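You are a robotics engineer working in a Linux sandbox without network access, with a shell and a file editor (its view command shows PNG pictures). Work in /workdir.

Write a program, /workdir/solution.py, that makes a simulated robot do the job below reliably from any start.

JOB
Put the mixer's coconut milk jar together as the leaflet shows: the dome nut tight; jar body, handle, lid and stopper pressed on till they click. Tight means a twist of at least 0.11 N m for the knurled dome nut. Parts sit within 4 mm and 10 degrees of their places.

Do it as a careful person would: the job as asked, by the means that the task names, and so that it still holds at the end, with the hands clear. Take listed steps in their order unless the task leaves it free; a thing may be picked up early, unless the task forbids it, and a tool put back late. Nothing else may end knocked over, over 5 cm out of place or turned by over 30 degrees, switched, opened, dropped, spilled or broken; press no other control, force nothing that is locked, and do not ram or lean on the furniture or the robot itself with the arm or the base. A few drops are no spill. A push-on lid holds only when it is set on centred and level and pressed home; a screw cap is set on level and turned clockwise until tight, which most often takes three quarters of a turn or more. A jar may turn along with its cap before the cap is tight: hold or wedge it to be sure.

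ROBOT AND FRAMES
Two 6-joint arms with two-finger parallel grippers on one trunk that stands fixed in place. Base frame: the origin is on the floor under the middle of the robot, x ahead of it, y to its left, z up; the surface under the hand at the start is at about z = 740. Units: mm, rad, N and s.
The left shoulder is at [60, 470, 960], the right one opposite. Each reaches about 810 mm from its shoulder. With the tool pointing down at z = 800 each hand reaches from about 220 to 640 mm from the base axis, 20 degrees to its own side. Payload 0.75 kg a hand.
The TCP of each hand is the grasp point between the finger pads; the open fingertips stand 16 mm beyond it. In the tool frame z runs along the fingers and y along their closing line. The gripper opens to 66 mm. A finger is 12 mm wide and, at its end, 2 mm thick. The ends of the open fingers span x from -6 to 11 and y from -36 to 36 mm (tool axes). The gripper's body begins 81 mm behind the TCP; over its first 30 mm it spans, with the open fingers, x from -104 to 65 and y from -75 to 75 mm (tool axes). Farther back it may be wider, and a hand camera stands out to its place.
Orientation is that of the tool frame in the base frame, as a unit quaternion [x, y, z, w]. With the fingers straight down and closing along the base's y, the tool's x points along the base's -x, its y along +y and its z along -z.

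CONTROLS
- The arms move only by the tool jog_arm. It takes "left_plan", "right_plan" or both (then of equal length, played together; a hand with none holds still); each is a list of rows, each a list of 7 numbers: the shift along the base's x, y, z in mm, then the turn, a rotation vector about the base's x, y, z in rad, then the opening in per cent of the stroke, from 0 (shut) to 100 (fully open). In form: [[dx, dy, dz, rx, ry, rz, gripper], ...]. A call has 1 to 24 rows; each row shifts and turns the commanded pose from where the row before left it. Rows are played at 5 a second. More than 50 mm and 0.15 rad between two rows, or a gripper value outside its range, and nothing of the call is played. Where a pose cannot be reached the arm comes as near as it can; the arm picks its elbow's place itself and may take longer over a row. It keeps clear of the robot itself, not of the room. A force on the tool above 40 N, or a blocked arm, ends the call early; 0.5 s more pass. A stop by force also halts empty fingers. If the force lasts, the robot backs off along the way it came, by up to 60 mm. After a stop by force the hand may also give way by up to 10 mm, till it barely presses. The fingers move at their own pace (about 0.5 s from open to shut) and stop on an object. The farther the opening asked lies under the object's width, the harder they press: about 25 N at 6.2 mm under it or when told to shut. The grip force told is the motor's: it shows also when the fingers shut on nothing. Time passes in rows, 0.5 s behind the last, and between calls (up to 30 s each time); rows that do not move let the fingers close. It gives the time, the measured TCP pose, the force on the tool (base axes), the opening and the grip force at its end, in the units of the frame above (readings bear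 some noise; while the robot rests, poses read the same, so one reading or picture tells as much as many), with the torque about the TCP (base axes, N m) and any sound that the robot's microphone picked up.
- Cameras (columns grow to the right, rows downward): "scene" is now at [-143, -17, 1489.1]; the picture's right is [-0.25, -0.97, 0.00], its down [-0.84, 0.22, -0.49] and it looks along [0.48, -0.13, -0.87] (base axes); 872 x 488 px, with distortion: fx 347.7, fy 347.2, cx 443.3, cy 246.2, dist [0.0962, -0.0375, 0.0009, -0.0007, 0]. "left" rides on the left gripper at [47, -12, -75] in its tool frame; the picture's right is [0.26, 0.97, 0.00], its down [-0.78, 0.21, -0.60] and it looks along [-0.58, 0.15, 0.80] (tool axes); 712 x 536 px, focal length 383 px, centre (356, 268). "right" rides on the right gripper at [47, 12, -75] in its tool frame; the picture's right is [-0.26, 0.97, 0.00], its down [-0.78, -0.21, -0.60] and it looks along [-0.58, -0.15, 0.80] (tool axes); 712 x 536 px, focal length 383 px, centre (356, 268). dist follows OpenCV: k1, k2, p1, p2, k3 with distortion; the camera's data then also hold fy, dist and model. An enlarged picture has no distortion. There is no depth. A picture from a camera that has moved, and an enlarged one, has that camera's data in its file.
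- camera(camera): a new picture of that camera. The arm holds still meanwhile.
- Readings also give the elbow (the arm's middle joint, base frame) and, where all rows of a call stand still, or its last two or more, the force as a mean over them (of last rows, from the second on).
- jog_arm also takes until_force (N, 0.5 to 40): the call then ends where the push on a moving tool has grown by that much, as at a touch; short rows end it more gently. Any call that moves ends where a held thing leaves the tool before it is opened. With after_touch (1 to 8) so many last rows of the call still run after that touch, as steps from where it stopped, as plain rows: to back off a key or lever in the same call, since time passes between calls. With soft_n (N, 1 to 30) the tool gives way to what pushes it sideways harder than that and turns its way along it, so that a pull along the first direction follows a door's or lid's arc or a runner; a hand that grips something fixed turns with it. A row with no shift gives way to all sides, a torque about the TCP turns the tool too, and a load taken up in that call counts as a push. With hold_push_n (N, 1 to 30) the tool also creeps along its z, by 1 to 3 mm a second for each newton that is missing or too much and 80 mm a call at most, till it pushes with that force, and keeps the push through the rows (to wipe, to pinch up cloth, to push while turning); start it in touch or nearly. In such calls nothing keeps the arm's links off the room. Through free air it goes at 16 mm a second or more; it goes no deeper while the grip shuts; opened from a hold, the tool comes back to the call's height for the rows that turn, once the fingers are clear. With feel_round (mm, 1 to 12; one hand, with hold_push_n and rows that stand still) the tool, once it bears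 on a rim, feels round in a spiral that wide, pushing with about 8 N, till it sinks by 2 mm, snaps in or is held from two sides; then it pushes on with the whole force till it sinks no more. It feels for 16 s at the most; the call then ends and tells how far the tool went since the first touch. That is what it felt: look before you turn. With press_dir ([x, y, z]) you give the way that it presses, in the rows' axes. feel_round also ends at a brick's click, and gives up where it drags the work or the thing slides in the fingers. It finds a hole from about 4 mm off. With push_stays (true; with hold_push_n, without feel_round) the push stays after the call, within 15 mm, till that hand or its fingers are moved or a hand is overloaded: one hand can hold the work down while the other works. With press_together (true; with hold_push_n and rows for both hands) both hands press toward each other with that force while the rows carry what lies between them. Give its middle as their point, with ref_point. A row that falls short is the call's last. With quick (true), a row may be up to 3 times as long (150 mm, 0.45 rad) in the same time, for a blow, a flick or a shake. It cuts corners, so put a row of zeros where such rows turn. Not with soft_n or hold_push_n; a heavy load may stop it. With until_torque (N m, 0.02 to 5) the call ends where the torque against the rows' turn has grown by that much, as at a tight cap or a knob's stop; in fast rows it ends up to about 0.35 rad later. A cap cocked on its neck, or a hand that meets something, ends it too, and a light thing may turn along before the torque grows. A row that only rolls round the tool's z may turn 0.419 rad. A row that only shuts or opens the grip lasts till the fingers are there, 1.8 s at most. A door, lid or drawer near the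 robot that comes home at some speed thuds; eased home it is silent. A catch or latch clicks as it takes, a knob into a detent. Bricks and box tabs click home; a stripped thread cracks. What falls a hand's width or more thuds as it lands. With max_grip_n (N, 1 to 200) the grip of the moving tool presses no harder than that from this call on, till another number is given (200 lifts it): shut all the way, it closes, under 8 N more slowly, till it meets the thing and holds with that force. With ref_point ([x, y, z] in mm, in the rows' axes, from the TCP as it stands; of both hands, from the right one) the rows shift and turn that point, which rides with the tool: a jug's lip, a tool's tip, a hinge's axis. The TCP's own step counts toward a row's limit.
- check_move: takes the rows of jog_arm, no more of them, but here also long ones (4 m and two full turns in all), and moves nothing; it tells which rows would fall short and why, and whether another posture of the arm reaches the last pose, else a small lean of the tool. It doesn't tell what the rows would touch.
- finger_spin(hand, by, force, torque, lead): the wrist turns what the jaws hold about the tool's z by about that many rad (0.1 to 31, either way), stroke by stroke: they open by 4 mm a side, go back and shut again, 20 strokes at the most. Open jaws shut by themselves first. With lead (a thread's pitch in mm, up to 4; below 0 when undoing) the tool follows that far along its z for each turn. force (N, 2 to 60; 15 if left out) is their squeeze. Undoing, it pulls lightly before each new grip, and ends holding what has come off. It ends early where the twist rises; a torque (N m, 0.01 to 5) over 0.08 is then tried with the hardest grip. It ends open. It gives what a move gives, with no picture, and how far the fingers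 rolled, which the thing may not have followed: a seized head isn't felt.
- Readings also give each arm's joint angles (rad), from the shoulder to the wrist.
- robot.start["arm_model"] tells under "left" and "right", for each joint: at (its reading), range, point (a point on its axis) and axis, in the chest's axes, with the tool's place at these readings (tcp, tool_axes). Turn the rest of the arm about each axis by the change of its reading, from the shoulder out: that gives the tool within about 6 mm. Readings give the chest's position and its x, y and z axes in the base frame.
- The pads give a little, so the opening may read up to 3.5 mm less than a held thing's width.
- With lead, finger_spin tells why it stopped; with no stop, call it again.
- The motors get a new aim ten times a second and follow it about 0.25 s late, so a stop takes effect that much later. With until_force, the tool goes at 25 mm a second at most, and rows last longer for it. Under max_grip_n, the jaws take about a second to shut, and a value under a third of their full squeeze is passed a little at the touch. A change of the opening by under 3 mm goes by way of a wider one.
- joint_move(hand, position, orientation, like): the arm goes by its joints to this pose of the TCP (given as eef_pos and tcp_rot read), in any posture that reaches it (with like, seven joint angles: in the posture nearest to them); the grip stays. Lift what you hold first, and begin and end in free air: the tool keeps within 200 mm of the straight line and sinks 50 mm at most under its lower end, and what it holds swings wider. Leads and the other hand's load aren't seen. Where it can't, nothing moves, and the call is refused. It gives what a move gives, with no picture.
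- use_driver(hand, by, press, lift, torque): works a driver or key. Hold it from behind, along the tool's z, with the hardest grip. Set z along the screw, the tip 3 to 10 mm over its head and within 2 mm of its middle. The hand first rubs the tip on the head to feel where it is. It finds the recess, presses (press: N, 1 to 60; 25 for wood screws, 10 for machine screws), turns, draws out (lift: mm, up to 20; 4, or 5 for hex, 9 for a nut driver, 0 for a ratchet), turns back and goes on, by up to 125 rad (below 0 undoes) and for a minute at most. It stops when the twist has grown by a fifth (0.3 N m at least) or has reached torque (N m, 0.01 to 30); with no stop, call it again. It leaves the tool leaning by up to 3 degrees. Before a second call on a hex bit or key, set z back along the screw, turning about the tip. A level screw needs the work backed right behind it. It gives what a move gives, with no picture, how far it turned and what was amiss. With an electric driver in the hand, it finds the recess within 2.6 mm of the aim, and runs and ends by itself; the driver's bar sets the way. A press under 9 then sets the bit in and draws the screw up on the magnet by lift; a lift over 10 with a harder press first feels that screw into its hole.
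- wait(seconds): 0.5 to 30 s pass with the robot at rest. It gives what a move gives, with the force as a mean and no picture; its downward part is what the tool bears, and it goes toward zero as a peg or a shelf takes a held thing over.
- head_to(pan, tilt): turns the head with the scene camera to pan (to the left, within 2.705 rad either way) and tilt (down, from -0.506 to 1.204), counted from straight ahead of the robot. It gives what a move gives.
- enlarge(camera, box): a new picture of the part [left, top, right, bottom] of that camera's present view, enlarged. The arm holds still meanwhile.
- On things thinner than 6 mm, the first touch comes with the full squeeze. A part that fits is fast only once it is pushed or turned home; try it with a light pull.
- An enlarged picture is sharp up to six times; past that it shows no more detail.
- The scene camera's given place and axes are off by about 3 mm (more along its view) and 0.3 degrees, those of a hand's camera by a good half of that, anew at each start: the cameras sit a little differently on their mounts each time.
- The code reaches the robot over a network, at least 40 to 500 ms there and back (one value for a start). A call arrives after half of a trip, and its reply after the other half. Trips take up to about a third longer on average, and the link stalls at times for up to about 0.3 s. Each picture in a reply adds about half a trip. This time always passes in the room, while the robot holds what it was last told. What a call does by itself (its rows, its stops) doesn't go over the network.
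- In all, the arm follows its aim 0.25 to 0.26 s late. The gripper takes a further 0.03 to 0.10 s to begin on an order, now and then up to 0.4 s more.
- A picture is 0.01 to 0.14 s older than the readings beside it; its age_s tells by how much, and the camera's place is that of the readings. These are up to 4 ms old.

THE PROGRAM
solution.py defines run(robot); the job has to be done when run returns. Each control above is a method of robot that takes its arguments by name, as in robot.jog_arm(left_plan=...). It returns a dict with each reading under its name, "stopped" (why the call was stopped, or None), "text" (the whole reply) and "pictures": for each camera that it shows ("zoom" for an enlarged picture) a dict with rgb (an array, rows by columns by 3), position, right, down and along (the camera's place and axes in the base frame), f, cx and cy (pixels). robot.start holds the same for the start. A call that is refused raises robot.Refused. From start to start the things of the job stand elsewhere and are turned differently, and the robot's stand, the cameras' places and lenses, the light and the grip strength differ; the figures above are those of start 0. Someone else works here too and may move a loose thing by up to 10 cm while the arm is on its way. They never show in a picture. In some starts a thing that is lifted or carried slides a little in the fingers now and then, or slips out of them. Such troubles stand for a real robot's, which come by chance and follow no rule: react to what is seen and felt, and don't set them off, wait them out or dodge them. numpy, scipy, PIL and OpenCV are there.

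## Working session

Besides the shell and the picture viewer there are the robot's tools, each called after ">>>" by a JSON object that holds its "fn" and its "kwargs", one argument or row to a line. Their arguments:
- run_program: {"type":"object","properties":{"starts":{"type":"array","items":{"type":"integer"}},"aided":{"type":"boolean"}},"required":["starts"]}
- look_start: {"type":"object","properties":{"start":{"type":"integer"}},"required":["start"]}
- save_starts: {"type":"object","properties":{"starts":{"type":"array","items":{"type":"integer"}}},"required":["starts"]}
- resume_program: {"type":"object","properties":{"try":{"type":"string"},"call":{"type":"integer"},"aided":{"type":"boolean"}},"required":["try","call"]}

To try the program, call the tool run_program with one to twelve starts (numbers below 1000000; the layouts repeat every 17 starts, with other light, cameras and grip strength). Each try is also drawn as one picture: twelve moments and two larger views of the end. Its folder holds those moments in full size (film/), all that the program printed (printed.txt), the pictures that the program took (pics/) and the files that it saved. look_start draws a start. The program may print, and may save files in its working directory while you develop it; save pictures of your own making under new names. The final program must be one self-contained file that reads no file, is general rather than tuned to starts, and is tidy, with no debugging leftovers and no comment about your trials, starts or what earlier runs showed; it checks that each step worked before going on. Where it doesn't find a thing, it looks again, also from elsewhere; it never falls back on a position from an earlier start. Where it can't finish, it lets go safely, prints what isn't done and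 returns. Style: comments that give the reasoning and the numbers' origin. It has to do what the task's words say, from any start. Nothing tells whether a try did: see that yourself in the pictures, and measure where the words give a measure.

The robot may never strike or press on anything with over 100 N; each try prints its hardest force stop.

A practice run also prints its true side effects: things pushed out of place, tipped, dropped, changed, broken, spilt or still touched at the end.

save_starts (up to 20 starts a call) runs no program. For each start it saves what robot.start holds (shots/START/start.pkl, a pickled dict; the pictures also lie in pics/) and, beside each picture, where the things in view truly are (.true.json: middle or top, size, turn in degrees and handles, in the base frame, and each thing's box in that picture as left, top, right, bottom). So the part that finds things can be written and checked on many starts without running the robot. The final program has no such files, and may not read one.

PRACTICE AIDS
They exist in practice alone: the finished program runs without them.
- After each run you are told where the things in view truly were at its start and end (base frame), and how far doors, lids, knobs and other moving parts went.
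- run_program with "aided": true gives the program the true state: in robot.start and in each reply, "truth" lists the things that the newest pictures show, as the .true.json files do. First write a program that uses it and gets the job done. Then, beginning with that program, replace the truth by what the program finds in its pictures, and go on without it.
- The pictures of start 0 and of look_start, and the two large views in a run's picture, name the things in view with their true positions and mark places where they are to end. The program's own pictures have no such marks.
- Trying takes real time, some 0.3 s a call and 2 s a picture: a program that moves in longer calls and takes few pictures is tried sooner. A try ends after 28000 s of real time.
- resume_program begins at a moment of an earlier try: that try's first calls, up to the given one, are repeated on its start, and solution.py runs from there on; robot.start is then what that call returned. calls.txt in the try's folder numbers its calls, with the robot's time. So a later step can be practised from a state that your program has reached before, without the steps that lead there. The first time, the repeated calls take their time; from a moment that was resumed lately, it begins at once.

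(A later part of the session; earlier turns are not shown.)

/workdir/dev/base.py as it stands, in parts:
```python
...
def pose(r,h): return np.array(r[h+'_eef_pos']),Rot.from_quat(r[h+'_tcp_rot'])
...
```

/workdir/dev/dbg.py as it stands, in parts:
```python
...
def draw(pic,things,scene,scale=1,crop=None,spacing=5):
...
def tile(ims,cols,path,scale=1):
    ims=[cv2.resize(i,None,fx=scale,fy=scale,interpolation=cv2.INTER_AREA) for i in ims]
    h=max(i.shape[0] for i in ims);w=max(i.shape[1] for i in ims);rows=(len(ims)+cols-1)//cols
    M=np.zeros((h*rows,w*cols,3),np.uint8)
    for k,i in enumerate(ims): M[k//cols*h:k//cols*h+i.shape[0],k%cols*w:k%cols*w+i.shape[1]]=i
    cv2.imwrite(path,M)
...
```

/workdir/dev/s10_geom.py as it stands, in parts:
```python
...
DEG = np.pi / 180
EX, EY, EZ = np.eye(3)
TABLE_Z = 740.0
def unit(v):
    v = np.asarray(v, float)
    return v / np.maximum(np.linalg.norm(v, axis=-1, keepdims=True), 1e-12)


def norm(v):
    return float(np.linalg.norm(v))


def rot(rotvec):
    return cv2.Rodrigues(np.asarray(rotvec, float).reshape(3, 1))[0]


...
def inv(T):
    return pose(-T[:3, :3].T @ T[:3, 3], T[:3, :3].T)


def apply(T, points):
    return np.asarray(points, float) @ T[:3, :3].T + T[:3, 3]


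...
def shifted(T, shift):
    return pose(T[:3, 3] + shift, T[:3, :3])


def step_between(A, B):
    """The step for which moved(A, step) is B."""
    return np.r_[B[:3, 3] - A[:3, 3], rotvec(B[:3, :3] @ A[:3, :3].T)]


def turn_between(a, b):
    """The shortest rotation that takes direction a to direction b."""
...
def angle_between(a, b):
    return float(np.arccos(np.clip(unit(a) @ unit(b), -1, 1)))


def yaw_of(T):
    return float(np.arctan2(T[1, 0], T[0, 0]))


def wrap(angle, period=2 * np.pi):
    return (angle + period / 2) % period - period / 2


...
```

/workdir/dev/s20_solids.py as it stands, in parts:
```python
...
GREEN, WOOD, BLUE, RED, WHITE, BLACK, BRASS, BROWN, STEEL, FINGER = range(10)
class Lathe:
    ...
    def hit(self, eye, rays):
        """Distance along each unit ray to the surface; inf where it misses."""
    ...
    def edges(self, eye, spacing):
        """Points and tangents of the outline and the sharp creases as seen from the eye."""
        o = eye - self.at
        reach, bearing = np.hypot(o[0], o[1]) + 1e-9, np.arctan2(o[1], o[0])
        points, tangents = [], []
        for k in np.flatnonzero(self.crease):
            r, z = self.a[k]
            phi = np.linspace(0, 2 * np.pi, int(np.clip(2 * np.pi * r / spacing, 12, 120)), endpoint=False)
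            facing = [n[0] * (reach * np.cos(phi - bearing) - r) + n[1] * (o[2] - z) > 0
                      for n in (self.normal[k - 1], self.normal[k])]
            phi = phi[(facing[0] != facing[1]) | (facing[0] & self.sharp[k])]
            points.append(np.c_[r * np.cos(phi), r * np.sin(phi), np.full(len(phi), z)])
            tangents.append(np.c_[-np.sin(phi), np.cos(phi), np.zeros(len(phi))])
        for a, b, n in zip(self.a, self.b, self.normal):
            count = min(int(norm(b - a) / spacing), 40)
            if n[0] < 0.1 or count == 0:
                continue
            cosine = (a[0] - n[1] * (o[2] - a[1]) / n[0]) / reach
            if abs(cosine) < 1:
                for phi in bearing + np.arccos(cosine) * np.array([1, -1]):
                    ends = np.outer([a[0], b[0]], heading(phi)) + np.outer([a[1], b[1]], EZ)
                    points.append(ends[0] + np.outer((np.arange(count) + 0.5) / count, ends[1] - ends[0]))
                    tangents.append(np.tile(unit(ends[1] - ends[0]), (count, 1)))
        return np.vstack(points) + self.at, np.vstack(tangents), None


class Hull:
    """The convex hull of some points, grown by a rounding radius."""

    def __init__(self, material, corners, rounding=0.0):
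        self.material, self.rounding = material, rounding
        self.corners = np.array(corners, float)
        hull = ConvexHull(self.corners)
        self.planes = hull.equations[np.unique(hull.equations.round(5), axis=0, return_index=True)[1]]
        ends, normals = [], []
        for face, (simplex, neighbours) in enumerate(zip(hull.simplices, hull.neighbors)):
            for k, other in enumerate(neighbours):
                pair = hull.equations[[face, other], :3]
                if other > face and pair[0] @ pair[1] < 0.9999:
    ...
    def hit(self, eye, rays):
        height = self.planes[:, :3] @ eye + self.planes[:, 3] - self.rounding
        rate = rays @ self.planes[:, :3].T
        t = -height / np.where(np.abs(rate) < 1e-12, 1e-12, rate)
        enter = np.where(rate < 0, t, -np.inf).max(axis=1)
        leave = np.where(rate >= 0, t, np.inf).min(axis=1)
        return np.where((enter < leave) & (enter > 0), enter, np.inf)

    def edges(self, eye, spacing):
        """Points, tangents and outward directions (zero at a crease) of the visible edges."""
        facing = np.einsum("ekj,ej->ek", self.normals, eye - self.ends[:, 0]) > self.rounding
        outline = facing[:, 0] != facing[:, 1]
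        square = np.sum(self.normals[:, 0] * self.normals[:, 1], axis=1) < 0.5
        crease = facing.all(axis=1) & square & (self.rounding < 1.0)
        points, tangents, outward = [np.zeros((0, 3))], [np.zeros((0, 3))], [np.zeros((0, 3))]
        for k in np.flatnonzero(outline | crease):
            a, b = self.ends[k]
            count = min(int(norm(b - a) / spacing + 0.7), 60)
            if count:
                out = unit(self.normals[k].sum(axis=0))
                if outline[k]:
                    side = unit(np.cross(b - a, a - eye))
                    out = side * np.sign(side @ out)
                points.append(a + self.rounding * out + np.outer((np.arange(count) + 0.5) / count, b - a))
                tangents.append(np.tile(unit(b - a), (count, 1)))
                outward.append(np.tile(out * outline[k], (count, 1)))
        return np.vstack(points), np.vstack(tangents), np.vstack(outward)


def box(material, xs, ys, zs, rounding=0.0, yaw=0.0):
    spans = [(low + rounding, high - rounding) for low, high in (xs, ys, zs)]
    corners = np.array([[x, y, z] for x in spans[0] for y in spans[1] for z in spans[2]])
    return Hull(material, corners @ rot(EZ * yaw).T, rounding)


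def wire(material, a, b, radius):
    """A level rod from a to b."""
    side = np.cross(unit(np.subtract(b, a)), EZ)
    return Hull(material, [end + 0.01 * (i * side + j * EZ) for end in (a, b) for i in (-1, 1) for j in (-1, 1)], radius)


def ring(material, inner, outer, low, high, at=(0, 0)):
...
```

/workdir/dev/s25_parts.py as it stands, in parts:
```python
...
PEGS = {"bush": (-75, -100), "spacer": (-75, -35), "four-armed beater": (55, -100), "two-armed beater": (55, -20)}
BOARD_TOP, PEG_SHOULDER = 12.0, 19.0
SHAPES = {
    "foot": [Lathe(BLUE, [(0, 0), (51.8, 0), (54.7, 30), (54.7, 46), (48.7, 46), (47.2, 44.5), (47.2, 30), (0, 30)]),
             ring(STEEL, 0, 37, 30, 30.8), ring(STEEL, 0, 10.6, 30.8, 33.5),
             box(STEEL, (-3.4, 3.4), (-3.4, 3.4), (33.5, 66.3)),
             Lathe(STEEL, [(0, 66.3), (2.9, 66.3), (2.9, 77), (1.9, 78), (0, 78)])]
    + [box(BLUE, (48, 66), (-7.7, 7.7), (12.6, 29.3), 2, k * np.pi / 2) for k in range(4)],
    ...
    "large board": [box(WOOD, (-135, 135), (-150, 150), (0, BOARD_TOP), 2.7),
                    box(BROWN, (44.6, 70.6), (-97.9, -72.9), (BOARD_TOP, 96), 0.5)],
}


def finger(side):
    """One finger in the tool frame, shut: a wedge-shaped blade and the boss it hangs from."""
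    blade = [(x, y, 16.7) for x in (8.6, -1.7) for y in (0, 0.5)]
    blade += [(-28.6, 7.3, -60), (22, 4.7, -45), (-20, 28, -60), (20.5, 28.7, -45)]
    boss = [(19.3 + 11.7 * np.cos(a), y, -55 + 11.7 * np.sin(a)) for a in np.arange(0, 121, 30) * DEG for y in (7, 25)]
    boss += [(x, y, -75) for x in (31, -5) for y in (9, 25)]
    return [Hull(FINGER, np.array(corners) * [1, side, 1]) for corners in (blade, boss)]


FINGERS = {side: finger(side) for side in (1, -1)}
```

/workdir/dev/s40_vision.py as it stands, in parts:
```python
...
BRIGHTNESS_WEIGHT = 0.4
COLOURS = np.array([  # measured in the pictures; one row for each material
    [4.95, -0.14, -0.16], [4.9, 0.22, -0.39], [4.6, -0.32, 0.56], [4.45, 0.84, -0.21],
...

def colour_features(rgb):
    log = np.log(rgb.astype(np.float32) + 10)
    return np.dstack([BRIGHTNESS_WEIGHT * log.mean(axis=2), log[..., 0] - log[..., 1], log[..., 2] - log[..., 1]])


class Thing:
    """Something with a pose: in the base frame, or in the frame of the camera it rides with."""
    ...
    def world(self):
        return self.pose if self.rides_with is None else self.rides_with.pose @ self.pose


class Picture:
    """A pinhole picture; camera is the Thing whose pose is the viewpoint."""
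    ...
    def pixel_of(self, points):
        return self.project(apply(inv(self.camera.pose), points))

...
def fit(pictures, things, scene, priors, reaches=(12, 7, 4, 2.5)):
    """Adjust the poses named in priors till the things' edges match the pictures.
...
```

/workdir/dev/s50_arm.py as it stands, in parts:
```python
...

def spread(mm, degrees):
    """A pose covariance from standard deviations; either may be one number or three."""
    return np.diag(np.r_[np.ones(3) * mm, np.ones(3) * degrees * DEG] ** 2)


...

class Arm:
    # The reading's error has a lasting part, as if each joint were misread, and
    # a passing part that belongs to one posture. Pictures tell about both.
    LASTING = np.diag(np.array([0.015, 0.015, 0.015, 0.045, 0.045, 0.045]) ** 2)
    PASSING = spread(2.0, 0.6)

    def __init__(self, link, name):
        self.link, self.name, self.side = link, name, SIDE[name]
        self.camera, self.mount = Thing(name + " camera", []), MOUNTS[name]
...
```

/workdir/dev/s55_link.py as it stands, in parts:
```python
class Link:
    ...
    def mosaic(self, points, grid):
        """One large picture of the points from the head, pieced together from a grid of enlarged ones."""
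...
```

View /workdir/pics/a.png

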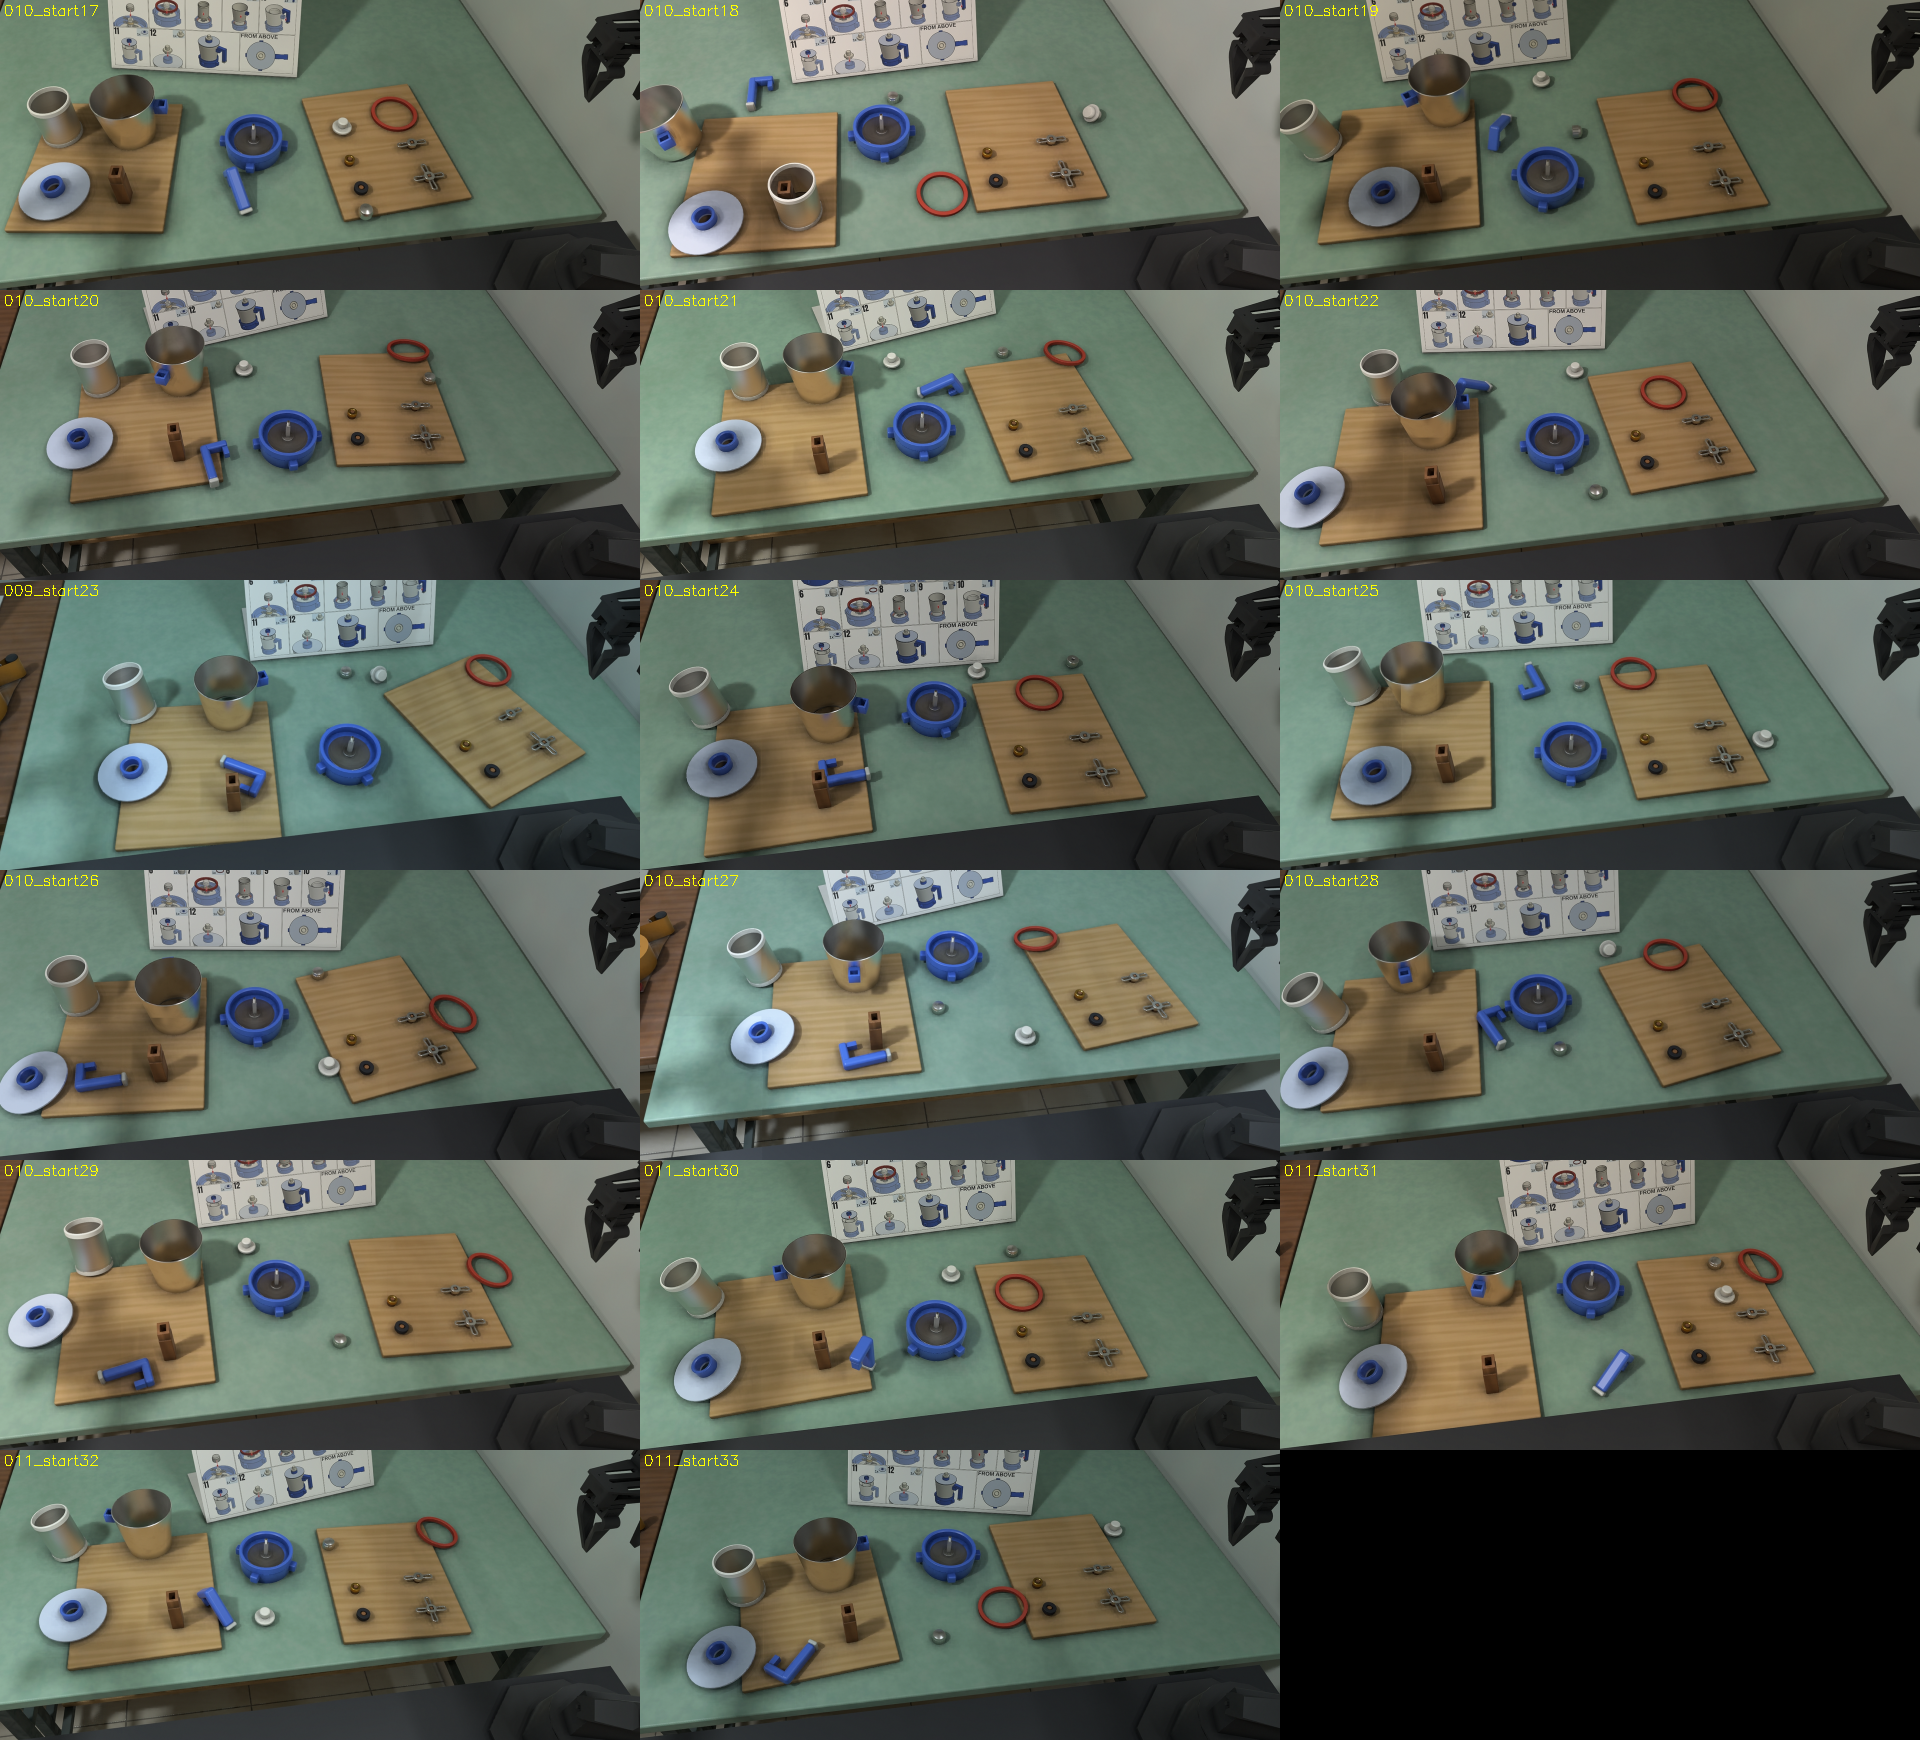

